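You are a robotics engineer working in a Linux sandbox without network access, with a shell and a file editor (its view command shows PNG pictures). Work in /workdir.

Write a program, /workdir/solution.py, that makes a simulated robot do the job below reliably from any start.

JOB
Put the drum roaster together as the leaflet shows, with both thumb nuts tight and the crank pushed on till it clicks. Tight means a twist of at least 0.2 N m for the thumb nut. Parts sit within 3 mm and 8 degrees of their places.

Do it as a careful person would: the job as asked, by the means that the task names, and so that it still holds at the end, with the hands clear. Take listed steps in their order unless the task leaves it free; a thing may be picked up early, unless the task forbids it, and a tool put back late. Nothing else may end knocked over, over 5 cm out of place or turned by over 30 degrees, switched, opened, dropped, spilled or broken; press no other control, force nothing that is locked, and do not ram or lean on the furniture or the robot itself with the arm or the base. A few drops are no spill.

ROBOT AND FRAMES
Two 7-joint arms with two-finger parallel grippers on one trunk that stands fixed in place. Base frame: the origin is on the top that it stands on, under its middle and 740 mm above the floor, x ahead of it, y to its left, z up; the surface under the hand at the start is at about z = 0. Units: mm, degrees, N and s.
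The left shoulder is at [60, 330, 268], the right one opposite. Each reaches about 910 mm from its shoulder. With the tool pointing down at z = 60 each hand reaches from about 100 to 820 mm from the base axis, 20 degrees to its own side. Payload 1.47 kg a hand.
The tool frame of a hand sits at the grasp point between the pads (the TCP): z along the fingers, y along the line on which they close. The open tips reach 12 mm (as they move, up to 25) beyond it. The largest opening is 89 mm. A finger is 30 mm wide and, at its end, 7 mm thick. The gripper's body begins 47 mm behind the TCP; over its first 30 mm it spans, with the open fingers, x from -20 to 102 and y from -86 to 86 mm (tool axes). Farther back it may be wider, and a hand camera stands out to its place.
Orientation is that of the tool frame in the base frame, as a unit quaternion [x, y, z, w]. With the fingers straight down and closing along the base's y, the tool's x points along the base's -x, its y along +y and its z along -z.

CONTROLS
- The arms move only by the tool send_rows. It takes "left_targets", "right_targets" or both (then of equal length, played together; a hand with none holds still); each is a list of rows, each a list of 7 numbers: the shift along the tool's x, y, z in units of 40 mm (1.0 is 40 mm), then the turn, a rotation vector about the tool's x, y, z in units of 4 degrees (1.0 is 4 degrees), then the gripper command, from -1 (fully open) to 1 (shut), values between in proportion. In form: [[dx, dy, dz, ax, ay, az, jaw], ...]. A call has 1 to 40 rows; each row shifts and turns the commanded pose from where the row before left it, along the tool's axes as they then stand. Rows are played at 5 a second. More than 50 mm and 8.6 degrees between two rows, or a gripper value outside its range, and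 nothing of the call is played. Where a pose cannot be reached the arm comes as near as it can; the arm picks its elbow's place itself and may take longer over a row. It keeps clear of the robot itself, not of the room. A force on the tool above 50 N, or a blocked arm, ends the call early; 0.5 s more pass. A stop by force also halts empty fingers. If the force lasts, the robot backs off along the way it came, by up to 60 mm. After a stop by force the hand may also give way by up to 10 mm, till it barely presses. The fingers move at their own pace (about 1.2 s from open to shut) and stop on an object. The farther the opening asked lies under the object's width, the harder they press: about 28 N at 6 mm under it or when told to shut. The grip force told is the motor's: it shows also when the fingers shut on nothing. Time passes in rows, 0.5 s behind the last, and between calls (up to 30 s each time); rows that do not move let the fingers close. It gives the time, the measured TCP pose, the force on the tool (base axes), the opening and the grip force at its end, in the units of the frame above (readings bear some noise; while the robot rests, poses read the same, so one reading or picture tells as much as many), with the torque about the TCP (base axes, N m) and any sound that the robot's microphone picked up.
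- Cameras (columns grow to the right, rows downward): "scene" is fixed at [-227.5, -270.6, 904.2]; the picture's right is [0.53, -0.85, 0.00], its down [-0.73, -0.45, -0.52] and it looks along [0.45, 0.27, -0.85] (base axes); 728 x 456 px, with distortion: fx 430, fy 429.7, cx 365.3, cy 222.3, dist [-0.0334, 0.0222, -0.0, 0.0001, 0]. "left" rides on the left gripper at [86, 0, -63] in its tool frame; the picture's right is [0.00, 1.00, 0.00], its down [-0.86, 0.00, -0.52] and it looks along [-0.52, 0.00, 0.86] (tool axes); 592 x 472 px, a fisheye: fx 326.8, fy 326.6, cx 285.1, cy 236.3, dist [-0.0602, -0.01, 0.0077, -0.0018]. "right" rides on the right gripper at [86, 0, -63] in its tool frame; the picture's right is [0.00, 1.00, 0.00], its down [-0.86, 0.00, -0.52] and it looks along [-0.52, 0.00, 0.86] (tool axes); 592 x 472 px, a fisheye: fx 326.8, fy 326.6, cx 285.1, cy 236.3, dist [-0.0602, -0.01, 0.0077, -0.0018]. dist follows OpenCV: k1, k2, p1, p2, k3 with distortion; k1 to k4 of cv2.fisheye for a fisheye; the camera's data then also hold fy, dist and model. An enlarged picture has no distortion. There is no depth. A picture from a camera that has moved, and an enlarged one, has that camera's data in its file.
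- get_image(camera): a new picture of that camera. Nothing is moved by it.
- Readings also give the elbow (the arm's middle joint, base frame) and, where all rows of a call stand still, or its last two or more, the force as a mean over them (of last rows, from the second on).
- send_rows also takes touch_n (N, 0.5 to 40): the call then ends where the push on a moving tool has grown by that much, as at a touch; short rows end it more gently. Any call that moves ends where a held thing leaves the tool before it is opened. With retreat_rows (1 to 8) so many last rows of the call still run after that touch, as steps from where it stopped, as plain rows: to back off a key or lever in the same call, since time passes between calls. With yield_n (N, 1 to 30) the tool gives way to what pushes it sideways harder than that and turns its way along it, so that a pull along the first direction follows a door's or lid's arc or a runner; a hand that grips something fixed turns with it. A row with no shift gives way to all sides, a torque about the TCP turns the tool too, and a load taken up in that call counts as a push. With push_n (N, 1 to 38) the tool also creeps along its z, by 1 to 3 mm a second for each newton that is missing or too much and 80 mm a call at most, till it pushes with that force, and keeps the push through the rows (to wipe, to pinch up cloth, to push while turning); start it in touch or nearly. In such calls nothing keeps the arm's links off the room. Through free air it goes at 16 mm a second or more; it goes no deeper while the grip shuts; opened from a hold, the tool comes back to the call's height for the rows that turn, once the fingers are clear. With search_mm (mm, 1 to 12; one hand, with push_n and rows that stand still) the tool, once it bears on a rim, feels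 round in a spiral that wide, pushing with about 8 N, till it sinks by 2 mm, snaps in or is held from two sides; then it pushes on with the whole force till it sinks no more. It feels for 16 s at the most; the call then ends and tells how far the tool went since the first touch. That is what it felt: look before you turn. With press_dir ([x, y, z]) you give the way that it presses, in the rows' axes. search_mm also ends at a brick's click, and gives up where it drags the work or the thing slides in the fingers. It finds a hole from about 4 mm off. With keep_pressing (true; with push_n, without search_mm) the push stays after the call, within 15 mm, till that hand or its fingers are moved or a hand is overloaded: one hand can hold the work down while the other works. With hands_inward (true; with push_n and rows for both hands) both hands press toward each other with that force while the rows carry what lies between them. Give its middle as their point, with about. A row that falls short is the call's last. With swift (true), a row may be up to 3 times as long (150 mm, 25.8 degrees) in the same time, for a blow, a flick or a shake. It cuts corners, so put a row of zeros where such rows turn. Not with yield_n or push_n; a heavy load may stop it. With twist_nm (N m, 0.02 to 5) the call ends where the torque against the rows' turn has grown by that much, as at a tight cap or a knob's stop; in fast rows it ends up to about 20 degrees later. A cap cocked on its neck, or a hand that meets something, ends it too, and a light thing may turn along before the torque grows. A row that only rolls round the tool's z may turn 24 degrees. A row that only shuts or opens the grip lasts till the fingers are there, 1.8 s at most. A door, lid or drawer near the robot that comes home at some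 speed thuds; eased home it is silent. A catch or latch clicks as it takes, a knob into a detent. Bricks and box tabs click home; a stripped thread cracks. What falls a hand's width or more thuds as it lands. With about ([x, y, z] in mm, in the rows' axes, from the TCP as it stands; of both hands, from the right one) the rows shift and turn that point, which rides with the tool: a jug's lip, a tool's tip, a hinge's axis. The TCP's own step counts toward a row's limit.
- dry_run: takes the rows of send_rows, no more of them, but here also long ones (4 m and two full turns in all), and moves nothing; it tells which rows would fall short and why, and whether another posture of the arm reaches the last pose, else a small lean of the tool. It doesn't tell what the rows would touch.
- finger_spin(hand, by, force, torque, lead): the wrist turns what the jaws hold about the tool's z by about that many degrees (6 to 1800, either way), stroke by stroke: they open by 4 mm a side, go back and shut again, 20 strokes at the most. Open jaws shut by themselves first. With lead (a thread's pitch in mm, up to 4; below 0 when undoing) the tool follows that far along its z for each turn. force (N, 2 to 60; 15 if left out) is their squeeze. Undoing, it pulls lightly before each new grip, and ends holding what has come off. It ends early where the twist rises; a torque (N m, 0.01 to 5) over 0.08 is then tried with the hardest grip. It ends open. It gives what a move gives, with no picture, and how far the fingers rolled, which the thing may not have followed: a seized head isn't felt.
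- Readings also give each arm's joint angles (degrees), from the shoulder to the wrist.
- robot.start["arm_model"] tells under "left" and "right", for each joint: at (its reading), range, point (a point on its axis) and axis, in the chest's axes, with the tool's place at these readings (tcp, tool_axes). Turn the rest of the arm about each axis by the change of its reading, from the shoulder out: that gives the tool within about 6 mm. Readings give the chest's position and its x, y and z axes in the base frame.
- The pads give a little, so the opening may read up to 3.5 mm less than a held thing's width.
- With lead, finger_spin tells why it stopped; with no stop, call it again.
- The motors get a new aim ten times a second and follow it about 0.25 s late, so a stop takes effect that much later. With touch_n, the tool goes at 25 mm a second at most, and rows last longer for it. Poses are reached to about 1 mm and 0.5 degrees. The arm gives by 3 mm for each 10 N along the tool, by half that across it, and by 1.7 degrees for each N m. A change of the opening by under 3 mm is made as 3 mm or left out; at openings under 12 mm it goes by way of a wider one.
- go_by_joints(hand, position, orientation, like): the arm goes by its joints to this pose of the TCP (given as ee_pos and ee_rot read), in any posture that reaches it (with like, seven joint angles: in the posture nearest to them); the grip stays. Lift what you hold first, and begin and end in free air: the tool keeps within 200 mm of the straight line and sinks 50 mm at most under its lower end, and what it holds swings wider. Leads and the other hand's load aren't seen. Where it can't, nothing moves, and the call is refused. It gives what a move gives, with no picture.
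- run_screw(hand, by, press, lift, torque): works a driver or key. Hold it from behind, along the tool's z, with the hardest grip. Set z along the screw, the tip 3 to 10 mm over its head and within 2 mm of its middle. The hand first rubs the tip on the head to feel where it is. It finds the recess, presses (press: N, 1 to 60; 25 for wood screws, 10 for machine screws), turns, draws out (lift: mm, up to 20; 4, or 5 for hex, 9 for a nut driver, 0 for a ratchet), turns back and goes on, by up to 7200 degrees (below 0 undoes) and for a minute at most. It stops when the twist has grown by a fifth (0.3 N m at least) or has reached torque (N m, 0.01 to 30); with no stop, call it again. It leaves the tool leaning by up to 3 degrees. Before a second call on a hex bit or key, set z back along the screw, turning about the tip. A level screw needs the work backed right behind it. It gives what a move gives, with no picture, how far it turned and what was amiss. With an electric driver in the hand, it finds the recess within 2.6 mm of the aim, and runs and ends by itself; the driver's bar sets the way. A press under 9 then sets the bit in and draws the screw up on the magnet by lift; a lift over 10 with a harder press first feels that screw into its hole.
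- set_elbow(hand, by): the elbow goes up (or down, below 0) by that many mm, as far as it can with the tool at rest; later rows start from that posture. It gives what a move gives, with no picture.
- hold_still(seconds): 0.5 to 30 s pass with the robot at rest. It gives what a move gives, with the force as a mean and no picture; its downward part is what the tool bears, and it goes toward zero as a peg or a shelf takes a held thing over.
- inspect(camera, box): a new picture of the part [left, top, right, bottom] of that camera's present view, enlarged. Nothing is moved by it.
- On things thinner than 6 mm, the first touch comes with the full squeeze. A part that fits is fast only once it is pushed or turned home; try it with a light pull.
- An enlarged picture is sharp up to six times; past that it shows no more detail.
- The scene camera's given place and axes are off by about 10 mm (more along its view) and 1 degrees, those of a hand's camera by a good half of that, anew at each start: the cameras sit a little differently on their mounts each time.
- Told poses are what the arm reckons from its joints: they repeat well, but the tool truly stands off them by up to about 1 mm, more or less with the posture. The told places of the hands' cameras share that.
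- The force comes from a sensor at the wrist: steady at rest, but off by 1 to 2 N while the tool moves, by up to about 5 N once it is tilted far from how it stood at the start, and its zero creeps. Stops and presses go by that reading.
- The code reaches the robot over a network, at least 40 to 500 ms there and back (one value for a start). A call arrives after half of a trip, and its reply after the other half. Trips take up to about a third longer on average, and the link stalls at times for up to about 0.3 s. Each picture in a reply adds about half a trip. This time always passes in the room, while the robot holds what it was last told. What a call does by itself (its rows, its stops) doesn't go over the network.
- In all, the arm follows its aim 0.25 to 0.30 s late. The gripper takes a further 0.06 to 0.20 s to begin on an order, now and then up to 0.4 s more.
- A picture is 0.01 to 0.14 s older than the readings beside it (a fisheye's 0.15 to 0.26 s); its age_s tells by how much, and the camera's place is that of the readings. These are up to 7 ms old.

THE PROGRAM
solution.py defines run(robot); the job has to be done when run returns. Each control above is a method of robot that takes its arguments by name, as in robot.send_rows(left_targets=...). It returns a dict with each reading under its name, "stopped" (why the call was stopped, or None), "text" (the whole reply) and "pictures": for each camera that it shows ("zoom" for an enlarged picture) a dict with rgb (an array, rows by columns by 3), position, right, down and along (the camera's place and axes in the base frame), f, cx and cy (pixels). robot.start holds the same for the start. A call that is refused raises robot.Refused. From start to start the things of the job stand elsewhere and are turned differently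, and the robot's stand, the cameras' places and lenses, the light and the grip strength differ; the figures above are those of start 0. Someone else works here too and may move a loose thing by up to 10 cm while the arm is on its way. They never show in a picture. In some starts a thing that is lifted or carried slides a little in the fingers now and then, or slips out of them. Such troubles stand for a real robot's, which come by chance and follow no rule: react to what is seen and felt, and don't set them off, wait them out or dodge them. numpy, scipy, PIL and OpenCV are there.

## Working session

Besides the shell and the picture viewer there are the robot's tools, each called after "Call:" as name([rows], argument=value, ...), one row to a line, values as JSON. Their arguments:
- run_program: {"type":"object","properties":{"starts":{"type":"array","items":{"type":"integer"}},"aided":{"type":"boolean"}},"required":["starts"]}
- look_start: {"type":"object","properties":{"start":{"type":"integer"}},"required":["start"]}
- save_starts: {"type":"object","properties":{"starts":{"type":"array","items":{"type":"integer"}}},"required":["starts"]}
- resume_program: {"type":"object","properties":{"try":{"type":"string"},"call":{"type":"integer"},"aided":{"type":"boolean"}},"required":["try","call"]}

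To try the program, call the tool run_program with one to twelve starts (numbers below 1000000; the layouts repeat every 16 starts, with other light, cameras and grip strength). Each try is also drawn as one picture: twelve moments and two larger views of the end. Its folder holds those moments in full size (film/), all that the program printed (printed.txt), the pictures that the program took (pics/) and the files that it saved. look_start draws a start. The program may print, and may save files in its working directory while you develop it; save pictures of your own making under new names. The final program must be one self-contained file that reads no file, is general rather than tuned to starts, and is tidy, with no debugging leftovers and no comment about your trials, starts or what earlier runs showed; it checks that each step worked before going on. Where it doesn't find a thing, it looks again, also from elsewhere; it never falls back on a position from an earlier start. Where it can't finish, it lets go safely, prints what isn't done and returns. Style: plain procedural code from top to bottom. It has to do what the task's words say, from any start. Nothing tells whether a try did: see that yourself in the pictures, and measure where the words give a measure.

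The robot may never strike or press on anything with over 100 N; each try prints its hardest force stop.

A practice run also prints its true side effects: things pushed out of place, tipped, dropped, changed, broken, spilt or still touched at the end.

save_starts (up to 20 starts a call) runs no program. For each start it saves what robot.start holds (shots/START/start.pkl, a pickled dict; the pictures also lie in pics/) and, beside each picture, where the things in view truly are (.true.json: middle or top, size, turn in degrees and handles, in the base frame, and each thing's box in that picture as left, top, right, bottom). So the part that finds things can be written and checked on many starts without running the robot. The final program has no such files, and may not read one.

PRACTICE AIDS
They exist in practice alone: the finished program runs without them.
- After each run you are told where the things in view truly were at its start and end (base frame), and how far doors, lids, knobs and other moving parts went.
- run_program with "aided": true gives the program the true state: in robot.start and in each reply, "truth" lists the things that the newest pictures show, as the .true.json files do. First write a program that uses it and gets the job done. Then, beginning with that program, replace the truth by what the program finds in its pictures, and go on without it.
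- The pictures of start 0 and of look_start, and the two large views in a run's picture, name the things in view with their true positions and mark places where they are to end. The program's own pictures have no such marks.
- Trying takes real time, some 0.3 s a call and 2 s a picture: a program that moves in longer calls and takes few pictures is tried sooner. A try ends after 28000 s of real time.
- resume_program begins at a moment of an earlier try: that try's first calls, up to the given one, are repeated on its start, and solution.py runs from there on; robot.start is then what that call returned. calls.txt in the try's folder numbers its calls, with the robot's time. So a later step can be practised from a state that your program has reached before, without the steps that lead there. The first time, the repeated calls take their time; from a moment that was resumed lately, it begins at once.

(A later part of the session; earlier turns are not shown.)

```bash
cd /workdir && ls && wc -l src/*.py && cat build.sh && cat src/a_base.py
```

```text
build.sh
data.py
dev_wrap.py
ed.py
ex.py
fitter.py
geo.py
h.py
lay.py
lib0.py
m1.py
m2.py
m3.py
m4.py
pics
runs
sheet.py
shots
show.py
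solution.py
src
src_v1
start0
t1.py
t2.py
t3.py
t4.py
t5.py
t6.py
t7.py
t8.py
t9.py
v
x1.py
x2.py
x_drop.py
  307 src/a_base.py
  181 src/b_vision.py
  210 src/c_detect.py
  306 src/d_arms.py
  127 src/e_survey.py
  266 src/f_handling.py
  187 src/g_job.py
 1584 total
#!/bin/bash
# build.sh [extra file] ; FINAL=1 leaves out the dev wrapper
cd /workdir
python - "$@" <<'P'
import glob,sys,os
parts=[open(f).read().strip('\n') for f in sorted(glob.glob('src/[a-y]_*.py'))]+[open(f).read().strip('\n') for f in sys.argv[1:]]
s='\n\n\n'.join(parts)+'\n'
if not os.environ.get('FINAL'): s+=open('dev_wrap.py').read()+'RESUME = %r\n'%((os.environ['R'].split(':')[0],int(os.environ['R'].split(':')[1])) if os.environ.get('R') else None,)
open('solution.py','w').write(s); compile(s,'solution.py','exec'); print(len(s.split('\n')),'lines')
P
"""Assemble the drum roaster.

The hand cameras are calibrated on the roaster's stand and the bench is surveyed. Then each part is
located closely, picked up, measured in the hand, lined up with its seat, lowered by touch and checked.
Lengths are in mm, angles in degrees, and poses are 4 x 4 matrices in the base frame.
"""
import functools
import itertools

import cv2
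import numpy as np
from scipy.ndimage import distance_transform_edt, map_coordinates
from scipy.optimize import least_squares
from scipy.spatial.distance import cdist
from scipy.spatial.transform import Rotation

HANDS = ("right", "left")
AXES = np.eye(3)
state = {}


class Trouble(Exception):
    """A step did not work out."""


def attempt(action, *arguments):
    """Carry out an action and tell whether it worked."""
    try:
        action(*arguments)
    except (Trouble, state["robot"].Refused) as trouble:
        print(f"Trouble: {trouble}.")
        return False
    return True


# ---------------------------------------------------------------- poses

def frame(at=(0, 0, 0), rx=0.0, ry=0.0, rz=0.0):
    """A pose at a point, turned about x, then y, then z."""
    pose = np.eye(4)
    pose[:3, 3] = at
    for axis, angle in zip(AXES, (rx, ry, rz)):
        if angle:
            pose[:3, :3] = cv2.Rodrigues(axis * np.radians(angle))[0] @ pose[:3, :3]
    return pose


def twist(vector):
    """A pose from a shift and a rotation vector."""
    pose = frame(vector[:3])
    pose[:3, :3] = cv2.Rodrigues(np.radians(np.asarray(vector[3:], float)))[0]
    return pose


def untwist(pose):
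    return np.r_[pose[:3, 3], Rotation.from_matrix(pose[:3, :3]).as_rotvec(degrees=True)]


def inverse(pose):
    return np.linalg.inv(pose)


def transform(pose, points):
    return np.asarray(points, float) @ pose[:3, :3].T + pose[:3, 3]


def shifted(pose, by):
    return frame(by) @ pose


def raised(pose, by):
    return shifted(pose, (0, 0, by))


def heading(pose):
    return np.degrees(np.arctan2(pose[1, 0], pose[0, 0]))


def gap(a, b):
    """Distance and angle between two poses."""
    difference = untwist(inverse(a) @ b)
    return np.linalg.norm(difference[:3]), np.linalg.norm(difference[3:])


def angle_between(a, b):
    return np.degrees(np.arccos(np.clip(a @ b, -1, 1)))


def span(limit, step):
    count = int(limit / step + 1e-6)
    return np.arange(-count, count + 1) * float(step)


# ---------------------------------------------------------------- shapes
# A shape holds points on its sharp edges with their directions, points on the axes of its round
# faces (for their outlines) and convex solids, each given by its bounding planes.

def shape(*pieces):
    return {key: np.concatenate([np.zeros((0, width))] + [piece[key] for piece in pieces if key in piece])
            for key, width in (("edges", 6), ("rounds", 9))} | {
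        "solids": [solid for piece in pieces for solid in piece.get("solids", [])]}


def line(a, b, spacing):
    a, b = np.array(a, float), np.array(b, float)
    length = np.linalg.norm(b - a)
    count = max(1, int(length / spacing))
    share = (np.arange(count)[:, None] + 0.5) / count
    return {"edges": np.c_[a + share * (b - a), np.tile((b - a) / length, (count, 1))]}


def rectangle(x0, x1, y0, y1, z, spacing):
    corners = [(x0, y0, z), (x1, y0, z), (x1, y1, z), (x0, y1, z)]
    return shape(*[line(corners[i - 1], corners[i], spacing) for i in range(4)])


def circle(centre, radius, spacing, axis=2):
    u, v = AXES[(axis + 1) % 3], AXES[(axis + 2) % 3]
    a = np.linspace(0, 2 * np.pi, max(8, int(2 * np.pi * radius / spacing)), endpoint=False)[:, None]
    return {"edges": np.c_[centre + radius * (np.cos(a) * u + np.sin(a) * v), np.cos(a) * v - np.sin(a) * u]}


def block(x0, x1, y0, y1, z0, z1):
    low, high = np.minimum([x0, y0, z0], [x1, y1, z1]), np.maximum([x0, y0, z0], [x1, y1, z1])
    return {"solids": [np.r_[np.c_[AXES, -high], np.c_[-AXES, low]]]}


def box(x0, x1, y0, y1, z0, z1, spacing):
    uprights = [line((x, y, z0), (x, y, z1), spacing) for x in (x0, x1) for y in (y0, y1)]
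    return shape(rectangle(x0, x1, y0, y1, z0, spacing), rectangle(x0, x1, y0, y1, z1, spacing),
                 block(x0, x1, y0, y1, z0, z1), *uprights)


def turned(origin, profile, spacing, axis=2, smooth=()):
    """A body of revolution from (height, radius) pairs; the pairs listed in smooth show no edge."""
    origin, along = np.array(origin, float), AXES[axis]
    a = np.arange(20)[:, None] * np.pi / 10
    around = np.cos(a) * AXES[(axis + 1) % 3] + np.sin(a) * AXES[(axis + 2) % 3]
    pieces = [circle(origin + t * along, r, spacing, axis) for i, (t, r) in enumerate(profile) if i not in smooth]
    for (t0, r0), (t1, r1) in zip(profile, profile[1:]):
        if t1 == t0:
            continue
        slope, count = (r1 - r0) / (t1 - t0), int((t1 - t0) / spacing)
        normals = around - slope * along
        sides = np.c_[normals, -normals @ (origin + t0 * along) - 0.988 * r0] / np.hypot(1, slope)
        ends = [np.r_[along, -origin[axis] - t1], np.r_[-along, origin[axis] + t0]]
        rounds = [np.r_[origin + (t0 + s * (t1 - t0)) * along, along, r0 + s * (r1 - r0), slope, side]
                  for s in (np.arange(count) + 0.5) / max(count, 1) for side in (-1, 1) if abs(slope) < 0.5]
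        pieces.append({"solids": [np.r_[sides, ends]], "rounds": np.reshape(rounds, (-1, 9))})
    return shape(*pieces)


def solids_at(form, pose):
    back = inverse(pose)
    return [solid @ back for solid in form["solids"]]


def solids_of(thing):
    return solids_at(SHAPES[thing["kind"]], thing["pose"])


def points_of(thing):
    return transform(thing["pose"], SHAPES[thing["kind"]]["edges"][:, :3])


def middle_of(thing):
    points = points_of(thing)
    return (points.min(0) + points.max(0)) / 2


def per_solid(solids, points):
    """The distance (a safe lower bound) of each point from each solid."""
    planes = np.concatenate(solids)
    starts = np.cumsum([0] + [len(solid) for solid in solids[:-1]])
    return np.maximum.reduceat(planes[:, :3] @ points.T + planes[:, 3:], starts)


def distances(solids, points):
    return per_solid(solids, points).min(0) if solids else np.full(len(points), 1e3)


def hidden(solids, points, eye):
    """Which points the solids hide from the eye."""
    covered = np.zeros(len(points), bool)
    for planes in solids:
        a = points @ planes[:, :3].T + planes[:, 3] + 0.15
        b = planes[:, :3] @ eye + planes[:, 3] + 0.15
        t = a / np.where(a == b, 1e-9, a - b)
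        enter = np.where((a > 0) & (b <= 0), t, 0).max(1)
        leave = np.where((a <= 0) & (b > 0), t, 1).min(1)
        covered |= (enter < leave) & ~((a > 0) & (b > 0)).any(1)
    return covered


# ---------------------------------------------------------------- the roaster
# The stand's x runs along the drum toward the crank, its y toward the back, its z up from its plate.

PLATE, POST_TOP, STUD_TOP, POST_X, PIN_Y, DRUM_REST = 6.0, 118.5, 146.6, 85.0, 18.0, 52.0


def rail(x0, x1, y0, y1, top):
    return shape(box(x0, x1, y0, y1, 0, top - 1.5, 7), rectangle(x0 + 1.5, x1 - 1.5, y0 + 1.5, y1 - 1.5, top, 7))


def stand_shape():
    pieces = [rectangle(-108.5, 108.5, -58.5, 70.3, 0, 7), block(-108.5, 108.5, -58.5, 70.3, -PLATE, 0),
              rectangle(-35, 35, -56, -39.9, 0.2, 3), rail(-30, 30, 30, 36, 6.7), rail(-30, 30, -36, -30, 6.7)]
    for side in (-1, 1):
        x = side * POST_X
        pieces += [circle((side * 100.9, y, 0.6), 2.65, 1.5) for y in (-50, 61.9)]
        pieces += [rail(side * 39 - 11, side * 39 + 11, y, y + 7, 15.7) for y in (46, 57)]
        pieces += [rail(side * 59 - 3, side * 59 + 3, -20, 20, 6.7),
                   box(x - 6.8, x + 6.8, -27.8, 27.8, 0, 114, 7),
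                   box(x - 6.8, x + 6.8, -27.8, -5.5, 114, POST_TOP, 2.5),
                   box(x - 6.8, x + 6.8, 5.5, 27.8, 114, POST_TOP, 2.5),
                   turned((x, -PIN_Y, 0), [(POST_TOP, 3), (126.1, 3), (128.6, 1.8)], 1.2, smooth=[1]),
                   turned((x, PIN_Y, 0), [(POST_TOP, 3), (133, 3), (145.1, 3), (STUD_TOP, 2)], 1.2, smooth=[2])]
    return shape(*pieces)


def cap_shape():
    half = [(26.75, 13.85), (26.75, 0.15), (5.6, 0.15), (5.6, 5.5)]
    corners = half + [(-y, z) for y, z in half[::-1]]
    pieces = [line((-7.8, *corner), (7.8, *corner), 2) for corner in corners]
    pieces += [line((x, *corners[i - 1]), (x, *corners[i]), 2) for x in (-7.8, 7.8) for i in range(8)]
    pieces += [circle((0, y, z), 3.8, 1.2) for y in (-PIN_Y, PIN_Y) for z in (0, 14)]
    return shape(*pieces, block(-7.8, 7.8, -26.75, 26.75, 5.5, 13.85),
                 *[block(-7.8, 7.8, side * 5.6, side * 26.75, 0.15, 13.85) for side in (-1, 1)])


SPLINE = turned((0, 0, 0), [(101.2, 4), (114.5, 4), (117, 2.8)], 1.5, axis=0, smooth=[0, 1])
HUB = shape(turned((0, 0, 0), [(0, 11), (18, 11), (21, 10)], 2, axis=0, smooth=[1]), circle((0, 0, 0), 4.6, 2, axis=0))
SHAPES = {
    "stand": stand_shape(),
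    "pan": shape(*[box(s * 52.4, s * 54.7, -28.7, 28.7, 0, 17.6, 3) for s in (-1, 1)],
                 *[box(-52.4, 52.4, s * 26.6, s * 28.7, 0, 17.6, 3) for s in (-1, 1)],
                 block(-54.7, 54.7, -28.7, 28.7, 0, 3), circle((0, 0, 9), 22.5, 3), circle((0, 0, 9), 25, 3)),
    "burner": shape(turned((0, 0, 0), [(0, 21), (29.2, 21), (32.2, 18), (32.2, 12), (39.5, 12), (40.8, 10.85)], 2.5),
                    circle((0, 0, 41), 7.9, 2.5)),
    "ring": shape(turned((0, 0, 0), [(0, 17.4), (18, 17.4)], 2), circle((0, 0, 18), 14.45, 2), circle((0, 0, 0), 12.55, 2)),
    "screen": shape(rectangle(-61.6, 61.6, 10.4, 13, 94.7, 2), box(-61.6, 61.6, 10.4, 13, 0, 94.7, 9),
                    *[rectangle(s * 59.3, s * 61.6, -12.6, 10.4, 94.7, 2) for s in (-1, 1)],
                    *[box(s * 59.3, s * 61.6, -12.6, 10.4, 0, 94.7, 9) for s in (-1, 1)]),
    "drum": shape(turned((0, 0, 0), [(-50, 43), (-48, 45), (48, 45), (50, 43)], 5, axis=0),
                  *[circle((x, 0, 0), 45, 5, axis=0) for x in (-40, 40)],
                  turned((0, 0, 0), [(-99.4, 5), (-76.5, 5), (-76.5, 11), (-50, 11)], 2, axis=0),
                  turned((0, 0, 0), [(50, 11), (76.5, 11), (76.5, 5), (101.2, 5)], 2, axis=0), SPLINE),
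    "spline": SPLINE,
    "cap": cap_shape(),
    "nut": shape(turned((0, 0, 0), [(0, 7.25), (4, 7.25), (4, 12.25), (14, 12)], 1.5, smooth=[1]),
                 circle((0, 0, 14), 3.35, 1), circle((0, 0, 0), 4.1, 1)),
    "hub": HUB,
    "crank": shape(HUB, box(1, 6.8, 9, 61.7, -6.8, 6.8, 2.5),
                   turned((0, 54, 0), [(7, 7), (14, 10), (45, 11), (56, 9), (59, 5)], 2.5, axis=0, smooth=[1, 2, 4])),
    "drum rest": box(-40, 40, -32, 32, 0, 12, 10),
    "leaflet": shape({"solids": [np.r_[block(-215, 215, 0, 195, 0, 268)["solids"][0], [[0, -0.892, 0.452, 0]]]]}),
}


# ---------------------------------------------------------------- the hand

def tip_depth(opening):
    """How far the fingertips reach beyond the TCP."""
    return np.interp(opening, [0, 16, 30, 45, 60, 70, 89], [24.8, 25.3, 24.9, 23.5, 21.2, 18.9, 12.3])


def finger_boxes(opening):
    tip, inner = tip_depth(opening), opening / 2
    return [(x0, x1, side * y0, side * y1, z0, z1) for side in (-1, 1) for x0, x1, y0, y1, z0, z1 in (
        (-15.3, 15.3, inner, inner + 7, tip - 42, tip),
        (-8.5, 8.5, inner + 7, inner + 13, tip - 42, tip - 10),
        (-14, 14, inner + 2, inner + 19, -47, tip - 39),
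        (-9, 9, inner + 19, inner + 35, -65, tip - 47),
        (-9, 9, inner + 35, 53 + 0.39 * opening, -68 - 0.2 * opening, tip - 57))]


BODY_BOXES = [(-21, 29, -52, 52, -80, -45), (-38, 38, -52, 52, -185, -80), (-56, -38, -20, 20, -116, -79),
              (38, 78, -7, 7, -125, -82), (75, 110, -16, 16, -95, -47)]


TRUNK = shape(turned((0, 0, 0), [(0, 48), (45, 48), (45, 38), (90, 38), (90, 22), (650, 22), (650, 40), (900, 40)], 50),
              block(-125, 80, -27, 27, 85, 112),
              *[turned((60, y, 0), [(0, 65), (12, 65)], 50) for y in (-330, 330)],
              *[block(-60, 20, y - 35, y + 35, 0, 60) for y in (-330, 330)])


@functools.cache
def hand_shape(opening):
    """The hand's solids, and points all over its surface, in the tool frame."""
    boxes, skin = finger_boxes(opening) + BODY_BOXES, []
    for x0, x1, y0, y1, z0, z1 in boxes:
        spacing = 10 if z1 > -40 else 20
        ticks = [np.linspace(a, b, 2 + int(abs(b - a) / spacing)) for a, b in ((x0, x1), (y0, y1), (z0, z1))]
        grid = np.stack(np.meshgrid(*ticks, indexing="ij"), -1)
        outer = np.ones(grid.shape[:3], bool)
        outer[1:-1, 1:-1, 1:-1] = False
        skin.append(grid[outer])
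    return shape(*[block(*limits) for limits in boxes]) | {"skin": np.concatenate(skin)}


def finger_solids(tool, opening):
    """The fingers, a little enlarged, as things that block the view."""
    boxes = [block(x0 - 1.5, x1 + 1.5, min(y0, y1) - 1.5, max(y0, y1) + 1.5, z0, z1 + 1.5)
             for x0, x1, y0, y1, z0, z1 in finger_boxes(opening)]
    return solids_at(shape(*boxes, block(*BODY_BOXES[0])), tool)
```

```bash
cd /workdir && cat src/b_vision.py src/c_detect.py
```

```text
# ---------------------------------------------------------------- cameras

def make_view(picture, hand):
    """A picture with the told pose of its camera and the state of the hand."""
    told = frame(picture["position"])
    told[:3, :3] = Rotation.from_matrix(np.array([picture["right"], picture["down"], picture["along"]]).T).as_matrix()
    return dict(picture, hand=hand, told=told, tool=tool_pose(hand), opening=opening_of(hand))


def camera_pose(view):
    return view["told"] @ state["mount"][view["hand"]]


def project(view, points):
    camera = camera_pose(view)
    local = (points - camera[:3, 3]) @ camera[:3, :3]
    if view.get("model") != "fisheye":
        return local[..., :2] / np.maximum(local[..., 2:], 1e-3) * view["f"] + [view["cx"], view["cy"]]
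    radius = np.linalg.norm(local[..., :2], axis=-1) + 1e-9
    angle = np.minimum(np.arctan2(radius, local[..., 2]), 1.4)
    bent = angle * np.polyval([*view["dist"][::-1], 1], angle ** 2)
    return local[..., :2] * (bent / radius)[..., None] * [view["f"], view["fy"]] + [view["cx"], view["cy"]]


def in_picture(view, pixels):
    height, width = view["rgb"].shape[:2]
    inside = ((pixels > 4) & (pixels < [width - 5, height - 5])).all(-1)
    if view.get("model") == "fisheye":
        inside &= np.linalg.norm(pixels - [view["cx"], view["cy"]], axis=-1) < 0.92 * view["f"]
    return inside


def sample(image, pixels):
    pixels = np.clip(pixels, -10, 2000).astype(np.float32)
    return cv2.remap(image, pixels[..., 0], pixels[..., 1], cv2.INTER_LINEAR, borderMode=cv2.BORDER_REPLICATE)


def unobstructed(view):
    """Per pixel, whether the camera sees past its own hand."""
    if "free" not in view:
        view["free"] = np.ones(view["rgb"].shape[:2], np.uint8)
        for limits in finger_boxes(view["opening"]) + BODY_BOXES[:1]:
            points = transform(view["tool"], box(*limits, 8)["edges"][:, :3])
            cv2.fillConvexPoly(view["free"], cv2.convexHull(project(view, points).astype(np.int32)), 0)
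        view["free"] = cv2.erode(view["free"], np.ones((21, 21)))
    return view["free"]


def wide_view(hand):
    return make_view(state["robot"].get_image(camera=hand)["pictures"][hand], hand)


def close_view(hand, points, margin=10):
    """An enlarged picture of the given points, with a margin in mm."""
    lens = state["lens"][hand]
    now = dict(lens, told=tool_pose(hand) @ inverse(lens["tool"]) @ lens["told"])
    pixels = project(now, np.asarray(points, float))
    pad = margin * lens["f"] / np.linalg.norm(np.mean(points, 0) - now["told"][:3, 3])
    limit = np.array(lens["rgb"].shape[1::-1]) - 1
    low = np.clip(pixels.min(0) - pad, 0, limit - 60)
    high = np.clip(pixels.max(0) + pad, low + 60, limit)
    reply = state["robot"].inspect(camera=hand, box=[int(v) for v in (*low, *high)])
    return make_view(reply["pictures"]["zoom"], hand)


# ---------------------------------------------------------------- fitting shapes to pictures

def tones(view):
    if "tones" not in view:
        view["tones"] = cv2.GaussianBlur(np.sqrt(view["rgb"].astype(np.float32) + 8) * 20, (0, 0), 0.8)
    return view["tones"]


def outline(form, pose, view, blockers=()):
    """The points of a shape's edges that a view shows, their edge normals in it, and its pixels per mm."""
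    eye = camera_pose(view)[:3, 3]
    local_eye = transform(inverse(pose), eye)
    centre, axis, (radius, slope, side) = form["rounds"][:, :3], form["rounds"][:, 3:6], form["rounds"][:, 6:].T
    height = ((local_eye - centre) * axis).sum(1)
    toward = local_eye - centre - height[:, None] * axis
    reach = np.linalg.norm(toward, axis=1) + 1e-9
    cosine = np.clip((radius + slope * height) / reach, -1, 1)
    outward = (cosine[:, None] * toward + (side * np.sqrt(1 - cosine ** 2))[:, None] * np.cross(axis, toward))
    outward /= reach[:, None]
    points = np.r_[form["edges"][:, :3], centre + radius[:, None] * outward]
    tangents = np.r_[form["edges"][:, 3:], axis + slope[:, None] * outward]
    world = transform(pose, points)
    pixels = project(view, world)
    along = project(view, transform(pose, points + 0.1 * tangents)) - pixels
    length = np.linalg.norm(along, axis=1)
    scale = view["f"] / np.linalg.norm(world - eye, axis=1)
    keep = np.flatnonzero(in_picture(view, pixels) & (length > 0.02 * scale))
    keep = keep[~hidden(form["solids"], points[keep], local_eye)]
    keep = keep[~hidden(finger_solids(view["tool"], view["opening"]) + list(blockers), world[keep], eye)]
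    return points[keep], (along[keep] / length[keep, None]) @ [[0, 1], [-1, 0]], scale[keep]


def edges_across(view, pixels, normals, reach):
    """Offsets (pixels) and strengths (0 to 1) of the picture's edges along each normal."""
    steps = np.arange(-reach - 3, reach + 4, dtype=float)
    paths = pixels[:, None] + steps[None, :, None] * normals[:, None]
    sideways = (normals @ [[0, 1], [-1, 0]])[:, None]
    profile = sum(sample(tones(view), paths + k * sideways) for k in (-2, 0, 2)) / 3
    slope = np.linalg.norm(profile[:, 2:] - profile[:, :-2], axis=2) / 2
    before, peak, after = slope[:, :-2], slope[:, 1:-1], slope[:, 2:]
    is_edge = (peak >= before) & (peak > after) & (peak > 2) & (peak > 0.15 * peak.max(1, keepdims=True))
    offsets = steps[2:-2] + 0.5 * (before - after) / np.minimum(before - 2 * peak + after, -1e-6)
    return np.where(is_edge, offsets, 1e3), np.where(is_edge, np.minimum(peak / 12, 1), 0)


def fit(kind, pose, views, freedom, reaches=(3, 1.5, 0.8, 0.5), blockers=(), pivot=None):
    """Refine a pose so that the shape's edges meet those in the views.

    freedom holds the expected errors along and about the axes of the pivot (the pose itself if left out).
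    Returns the pose and the share of the edge points that found an edge.
    """
    pivot = pose if pivot is None else pivot
    relative, prior, change = inverse(pivot) @ pose, np.asarray(freedom, float) ** -2, np.zeros(6)
    for reach in reaches:
        slopes, offsets, strengths, pixel_sizes = [], [], [], []
        poses = [pivot @ twist(change + nudge) @ relative for nudge in np.r_[np.zeros((1, 6)), 0.01 * np.eye(6)]]
        for view in views:
            points, normals, scale = outline(SHAPES[kind], poses[0], view, blockers)
            if len(points) < 5:
                continue
            pixels = np.array([project(view, transform(p, points)) for p in poses])
            slopes.append(((pixels[1:] - pixels[0]) * normals).sum(2).T / 0.01 / scale[:, None])
            offset, strength = edges_across(view, pixels[0], normals, int(max(2, reach * scale.mean())) + 1)
            offsets.append(offset / scale[:, None])
            strengths.append(strength)
            pixel_sizes.append(1 / scale)
        if sum(len(s) for s in slopes) < 15:
            return pose, 0.0
        width = max(o.shape[1] for o in offsets)
        offsets, strengths = [np.concatenate([np.pad(a, ((0, 0), (0, width - a.shape[1]))) for a in arrays])
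                              for arrays in (offsets, strengths)]
        slopes, pixel_sizes = np.concatenate(slopes), np.concatenate(pixel_sizes)
        rows, move = np.arange(len(slopes)), np.zeros(6)
        for tolerance in np.geomspace(reach, reach / 3, 7):
            spread = np.hypot(tolerance, 0.6 * pixel_sizes)
            weights = strengths * np.exp(-0.5 * ((offsets - (slopes @ move)[:, None]) / spread[:, None]) ** 2)
            best = weights.argmax(1)
            weight = weights[rows, best]
            weighted = slopes.T * (0.2 * weight / spread ** 2)
            move = np.linalg.solve(weighted @ slopes + np.diag(prior), weighted @ offsets[rows, best] - prior * change)
        change += move
    return pivot @ twist(change) @ relative, float(weight.mean())


def edge_field(view, blur):
    """Per pixel, how clearly an edge runs there and which way (as the doubled angle)."""
    smooth = cv2.GaussianBlur(tones(view), (0, 0), max(0.5, blur / 3))
    gx, gy = (cv2.Sobel(smooth, cv2.CV_32F, dx, 1 - dx) / 8 for dx in (1, 0))
    xx, yy, xy = (np.einsum("ijk,ijk->ij", a, b) for a, b in ((gx, gx), (gy, gy), (gx, gy)))
    return cv2.GaussianBlur(np.dstack([xx - yy, 2 * xy]) / (xx + yy + 16)[..., None], (0, 0), max(blur, 0.7))


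def match(kind, pose, views, shifts, turns, blockers=(), pivot=None):
    """The best of a grid of shifts along the pivot's axes and turns about its z."""
    pivot = pose if pivot is None else pivot
    grid = np.array(list(itertools.product(*shifts)), float) @ pivot[:3, :3].T
    step = max(ticks[1] - ticks[0] for ticks in shifts[:2] if len(ticks) > 1)
    fields = [edge_field(view, 0.4 * step * view["f"] / gap(camera_pose(view), pose)[0]) for view in views]
    best = (-np.inf, pose)
    for turn in turns:
        turned_pose = pivot @ frame(rz=turn) @ inverse(pivot) @ pose
        total = np.zeros(len(grid))
        for view, edges in zip(views, fields):
            points, normals, _ = outline(SHAPES[kind], turned_pose, view, blockers)
            if len(points) < 5:
                continue
            few = np.linspace(0, len(points) - 1, min(len(points), 250)).astype(int)
            pixels = project(view, transform(turned_pose, points[few]) + grid[:, None])
            field = sample(edges, pixels) * in_picture(view, pixels)[..., None]
            nx, ny = normals[few].T
            total += (field * np.c_[nx * nx - ny * ny, 2 * nx * ny]).sum(2).mean(1) * len(points)
        if total.max() > best[0]:
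            best = (total.max(), shifted(turned_pose, grid[total.argmax()]))
    return best[1]


# ---------------------------------------------------------------- finding things on the bench
# Pictures are projected onto level planes. A thing's top face shows true to shape on the plane at its
# own height, where a template of its edges and of its contrast with the bench's colour picks it out.

COLOURS = {"stand": "brass", "leaflet": "any", "drum": "any", "screen": "steel", "pan": "steel", "burner": "brass",
           "crank": "red", "cap": "brass", "nut": "steel", "ring": "black"}
PATCHES = {"stand": block(-35, 35, -56, -40, 0, 1), "leaflet": block(-210, 210, 0, 16, 0, 1)}


def has_heading(thing):
    return thing["kind"] not in ("burner", "ring", "nut") or abs(thing["pose"][2, 2]) < 0.7


def grounded(kind, pose):
    """The pose raised or lowered till the shape touches the bench."""
    heights = points_of({"kind": kind, "pose": pose})[:, 2]
    return raised(pose, -heights.min()) if len(heights) else pose


def rest(kind, level, least, step, tilt=0, spin=0, hole=0, lift=0):
    """A way to lie: the level that shows it, the least score of its template, and the turns to try."""
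    lying = {"kind": kind, "pose": raised(grounded(kind, frame(ry=-tilt) @ frame(rz=spin)), lift)}
    period = 180 if kind in ("pan", "cap", "drum") and tilt != 90 else 360
    turns = np.arange(0, period, step) if has_heading(lying) else [0]
    return lying | {"level": level, "least": least, "turns": turns, "tilt": tilt, "spin": spin, "hole": hole}


STAND = rest("stand", PLATE, 0, 3, lift=PLATE) | {"turns": span(30, 3) - 90}
LEAFLET = rest("leaflet", 0, 0.6, 1) | {"turns": span(35, 1) - 90}
RESTS = {  # first the way in which each part is laid out, then those in which it may land when it falls
    "drum": [rest("drum", DRUM_REST, 0.45, 5, lift=DRUM_REST - 45), rest("drum", 45, 0.45, 5)],
    "screen": [rest("screen", 95, 0.95, 3), rest("screen", 3, 0.6, 3, 90, 90), rest("screen", 25, 0.6, 3, 90, -90)],
    "pan": [rest("pan", 18, 1.0, 4), rest("pan", 18, 1.0, 4, 180), rest("pan", 109, 0.6, 4, 90),
            rest("pan", 57, 0.6, 4, 90, 90)],
    "burner": [rest("burner", 30, 0.65, 6, hole=11), rest("burner", 21, 0.3, 6, 90), rest("burner", 41, 0.65, 6, 180)],
    "crank": [rest("crank", 11, 0.33, 6), rest("crank", 11, 0.33, 6, 180), rest("crank", 7, 0.33, 6, 90)],
    "cap": [rest("cap", 14, 0.85, 6), rest("cap", 14, 0.7, 6, 180), rest("cap", 16, 0.7, 6, 90),
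            rest("cap", 54, 0.7, 6, 90, 90)],
    "nut": [rest("nut", 14, 0.95, 10, hole=3), rest("nut", 10, 0.8, 10, 180, hole=3), rest("nut", 14, 0.2, 10, 90)],
    "ring": [rest("ring", 18, 0.65, 10, hole=13.5), rest("ring", 18, 0.65, 10, 180, hole=12), rest("ring", 17, 0.25, 10, 90)],
}


def ramp(value, start, end):
    return np.clip((value - start) / (end - start), 0, 1).astype(np.float32)


def colour_map(view, colour):
    """Per pixel, how far it has a colour (0 to 1). Colours are judged against that of the bare bench."""
    if "colours" not in view:
        rgb = cv2.GaussianBlur(view["rgb"].astype(np.float32), (0, 0), 0.6) + 8
        ratio, lit = np.log(rgb[..., 0] / rgb[..., 1]), rgb[..., 1] > 35
        bench = np.median(rgb[lit & (ratio < np.percentile(ratio[lit], 8) + 0.12)], 0)
        red, green, blue = np.log(rgb / bench).transpose(2, 0, 1)
        warm, yellow = red - green, green - blue
        covered = ramp(warm, 0.14, 0.34)
        maps = {"any": covered, "bare": 1 - covered, "black": ramp(green, -0.3, -0.7), "red": ramp(warm, 0.55, 0.8),
                "steel": covered * ramp(green, -0.5, -0.2) * ramp(yellow, 0.4, 0.2) * ramp(warm, 1.0, 0.8),
                "brass": covered * np.maximum(ramp(yellow, 0.2, 0.5), 0.7 * ramp(rgb[..., 0], 235, 255))}
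        view["colours"] = {name: np.uint8(255 * share) for name, share in maps.items()}
    return view["colours"][colour] / np.float32(255)


def level_grid(area, level, cell):
    xs, ys = np.meshgrid(np.arange(area[0], area[1], cell), np.arange(area[2], area[3], cell), indexing="ij")
    return np.stack([xs, ys, np.full(xs.shape, level)], -1).astype(np.float32)


def top_view(views, area, level, colour):
    """Edge directions (as doubled angles) and a colour on a level plane, in cells of 2 mm; and which were seen."""
    grid = level_grid(area, level, 2)
    total, weights = np.zeros(grid.shape, np.float32), np.full(grid.shape[:2], 1e-9, np.float32)
    for view in views:
        pixels = project(view, grid).astype(np.float32)
        eye = camera_pose(view)[:3, 3]
        rays = np.linalg.norm(grid - eye, axis=2)
        seen = in_picture(view, pixels) & (sample(unobstructed(view), pixels) > 0.5) & (rays < 2.2 * (eye[2] - level))
        fine = sample(tones(view), cv2.resize(pixels, None, fx=2, fy=2))
        gx, gy = (cv2.Sobel(fine, cv2.CV_32F, 1 - d, d) / 8 for d in (1, 0))
        xx, yy, xy = (np.einsum("ijk,ijk->ij", a, b) for a, b in ((gx, gx), (gy, gy), (gx, gy)))
        field = cv2.resize(np.dstack([xx - yy, 2 * xy]) / (xx + yy + 40)[..., None], grid.shape[1::-1],
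                           interpolation=cv2.INTER_AREA)
        weight = seen * (eye[2] - level) ** 2 / rays ** 4 * 1e5
        total += np.dstack([field, sample(colour_map(view, colour), pixels)]) * weight[..., None]
        weights += weight
    return total / weights[..., None], weights > 1e-6


def templates(lying):
    """For each turn of a resting thing, weights for the edge directions and the colour on its level."""
    kind, pose = lying["kind"], lying["pose"]
    points, tangents = points_of(lying), SHAPES[kind]["edges"][:, 3:] @ pose[:3, :3].T
    half = int(np.linalg.norm(points[:, :2], axis=1).max(initial=212 * (kind == "leaflet")) / 2) + 7
    used = (abs(points[:, 2] - lying["level"] - 2.2) < 4.55) & (abs(tangents[:, 2]) < 0.1)
    fine, coarse = (level_grid((-2 * half, 2 * half + 1) * 2, -1, cell) for cell in (1, 2))
    solids = solids_at(PATCHES.get(kind, SHAPES[kind]), pose)
    covered = np.array([hidden(solids, row, 1e6 * AXES[2]) for row in fine])
    covered &= np.linalg.norm(fine[..., :2], axis=2) >= lying["hole"]
    depth = np.where(covered, distance_transform_edt(covered) - 0.5, 0.5 - distance_transform_edt(~covered))
    for turn in lying["turns"]:
        spin = frame(rz=turn)
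        local = transform(inverse(spin), coarse)
        inside = sample(depth, local[..., 1::-1] + 2 * half)
        core, halo = np.clip(inside + 0.5, 0, 1), (inside < -2) & (inside > -10)
        if kind == "leaflet":
            halo &= local[..., 1] < 12
        pattern = np.zeros((*inside.shape, 3), np.float32)
        pattern[..., 2] = core / core.sum() - halo / halo.sum()
        cells = np.rint(transform(spin, points[used])[:, :2] / 2).astype(int) + half
        tx, ty = transform(spin, tangents[used])[:, :2].T
        np.add.at(pattern, tuple(cells.T), np.c_[ty * ty - tx * tx, -2 * tx * ty, 0 * tx] / max(len(cells), 1))
        yield pattern


def candidates(lying, views, area, count):
    """The poses in an area where a thing may rest in the given way, best first, with their scores."""
    patterns = list(templates(lying))
    half = len(patterns[0]) // 2
    field, known = top_view(views, np.add(area, np.array([-2, 2, -2, 2]) * half), lying["level"], COLOURS[lying["kind"]])
    best, best_turn = -1.0, 0.0
    for turn, pattern in zip(lying["turns"], patterns):
        score = cv2.matchTemplate(field, pattern, cv2.TM_CCORR)
        best, best_turn = np.maximum(best, score), np.where(score > best, turn, best_turn)
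    best[~known[half:-half, half:-half]] = -1
    found = []
    for _ in range(count):
        i, j = np.unravel_index(best.argmax(), best.shape)
        found.append((frame((area[0] + 2 * i, area[2] + 2 * j, 0), rz=best_turn[i, j]) @ lying["pose"], float(best[i, j])))
        cv2.circle(best, (int(j), int(i)), max(10, half // 2), -1, -1)
    return found


def clearest(views, point, blockers, count):
    """The views that show a place best: from near and from above."""
    def merit(view):
        eye, pixel = camera_pose(view)[:3, 3], project(view, point[None, None])
        seen = in_picture(view, pixel).all() and sample(unobstructed(view), pixel).all()
        return seen * (eye[2] - point[2]) / np.sum((eye - point) ** 2) * (1 - 0.9 * hidden(blockers, point[None], eye)[0])
    return sorted(views, key=merit, reverse=True)[:count]


def on_bench(thing, views, slack, blockers):
    """Refine the pose of a resting thing, within slack mm. Returns it with its support."""
    kind, pose, turning = thing["kind"], thing["pose"], has_heading(thing)
    shifts = span(slack, 1.5), span(slack, 1.5), [0]
    pose = match(kind, pose, views, shifts, span(1.5 * slack * turning, 3), blockers, frame(middle_of(thing)))
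    lean = 3 if kind == "crank" else 0.2
    return fit(kind, pose, views, (3, 3, 0.5, lean, lean, 3 if turning else 0.01), blockers=blockers,
               pivot=frame(middle_of(thing)))


def overlaps(thing, others):
    middle = middle_of(thing)
    inner = np.maximum(middle + (points_of(thing) - middle) * (0.8, 0.8, 0.5), (-np.inf, -np.inf, PLATE + 1))
    return (distances([solid for o in others for solid in solids_of(o)], inner) < 0).mean() > 0.15


def floor_at(point, solids):
    """The height of the bench at a point, or of something low that lies there."""
    levels = np.arange(0.5, 14)
    inside = distances(solids, np.array([(*point[:2], level) for level in levels])) < 0
    return 0.0 if inside[-1] else levels[inside].max(initial=-0.5) + 0.5


def identify(rests, views, area, least_support):
    """The things in an area that rest in one of the given ways, likeliest first, apart from the known ones."""
    blockers = [solid for thing in state["things"] for solid in solids_of(thing)]
    found, things = [], []
    for lying in rests:
        for pose, score in candidates(lying, views, area, 6):
            thing = {"kind": lying["kind"], "pose": pose}
            thing["pose"] = raised(pose, floor_at(middle_of(thing), blockers) * (thing["kind"] != "drum"))
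            if score < lying["least"] or overlaps(thing, state["things"]):
                continue
            best = clearest(views, np.r_[middle_of(thing)[:2], lying["level"]], blockers, 4)
            pose, support = on_bench(thing, best, 6, blockers)
            print("   ", thing["kind"], lying["tilt"], untwist(pose).round(1), round(score, 2), round(support, 2))
            if support > least_support:
                found.append((support * (1 + score), thing | {"pose": right_way_round(thing["kind"], pose, best)}))
    for _, thing in sorted(found, key=lambda item: -item[0]):
        if not overlaps(thing, things):
            things.append(thing)
    return things


def right_way_round(kind, pose, views):
    """The drum's two ends differ only in the spline."""
    if kind != "drum":
        return pose
    return max(pose, pose @ frame(rz=180), key=lambda p: fit("spline", p, views, [0.3] * 6, (1.5, 0.8))[1])


def recognise(kind, point, views):
    """How a part lies near a point, from close views. Returns its pose with its support."""
    blockers = [solid for thing in state["things"] for solid in solids_of(thing) if distances([solid], point[None]) < 200]
    found = []
    for lying in RESTS[kind]:
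        place = (point - middle_of(lying)) * (1, 1, 0) + (0, 0, floor_at(point, blockers) * (kind != "drum"))
        thing = {"kind": kind, "pose": shifted(lying["pose"], place)}
        shifts = span(18, 3), span(18, 3), [0]
        thing["pose"] = match(kind, thing["pose"], views, shifts, lying["turns"], blockers, frame(middle_of(thing)))
        thing["pose"], support = on_bench(thing, views, 4, blockers)
        found.append((thing["pose"], support))
        pose, support = fit(kind, thing["pose"], views, (3, 3, 4, 8, 8, 4), (5, 3, 3, 1.5, 0.8, 0.5), blockers,
                            frame(middle_of(thing)))
        if grounded(kind, pose)[2, 3] < pose[2, 3] + 1.5:
            found.append((pose, support - 0.1))
        print("  recognise", kind, lying["tilt"], lying["spin"], round(found[-1 - (found[-1][0] is pose)][1], 2), round(support, 2))
    pose, support = max(found, key=lambda item: item[1])
    return right_way_round(kind, pose, views), support
```

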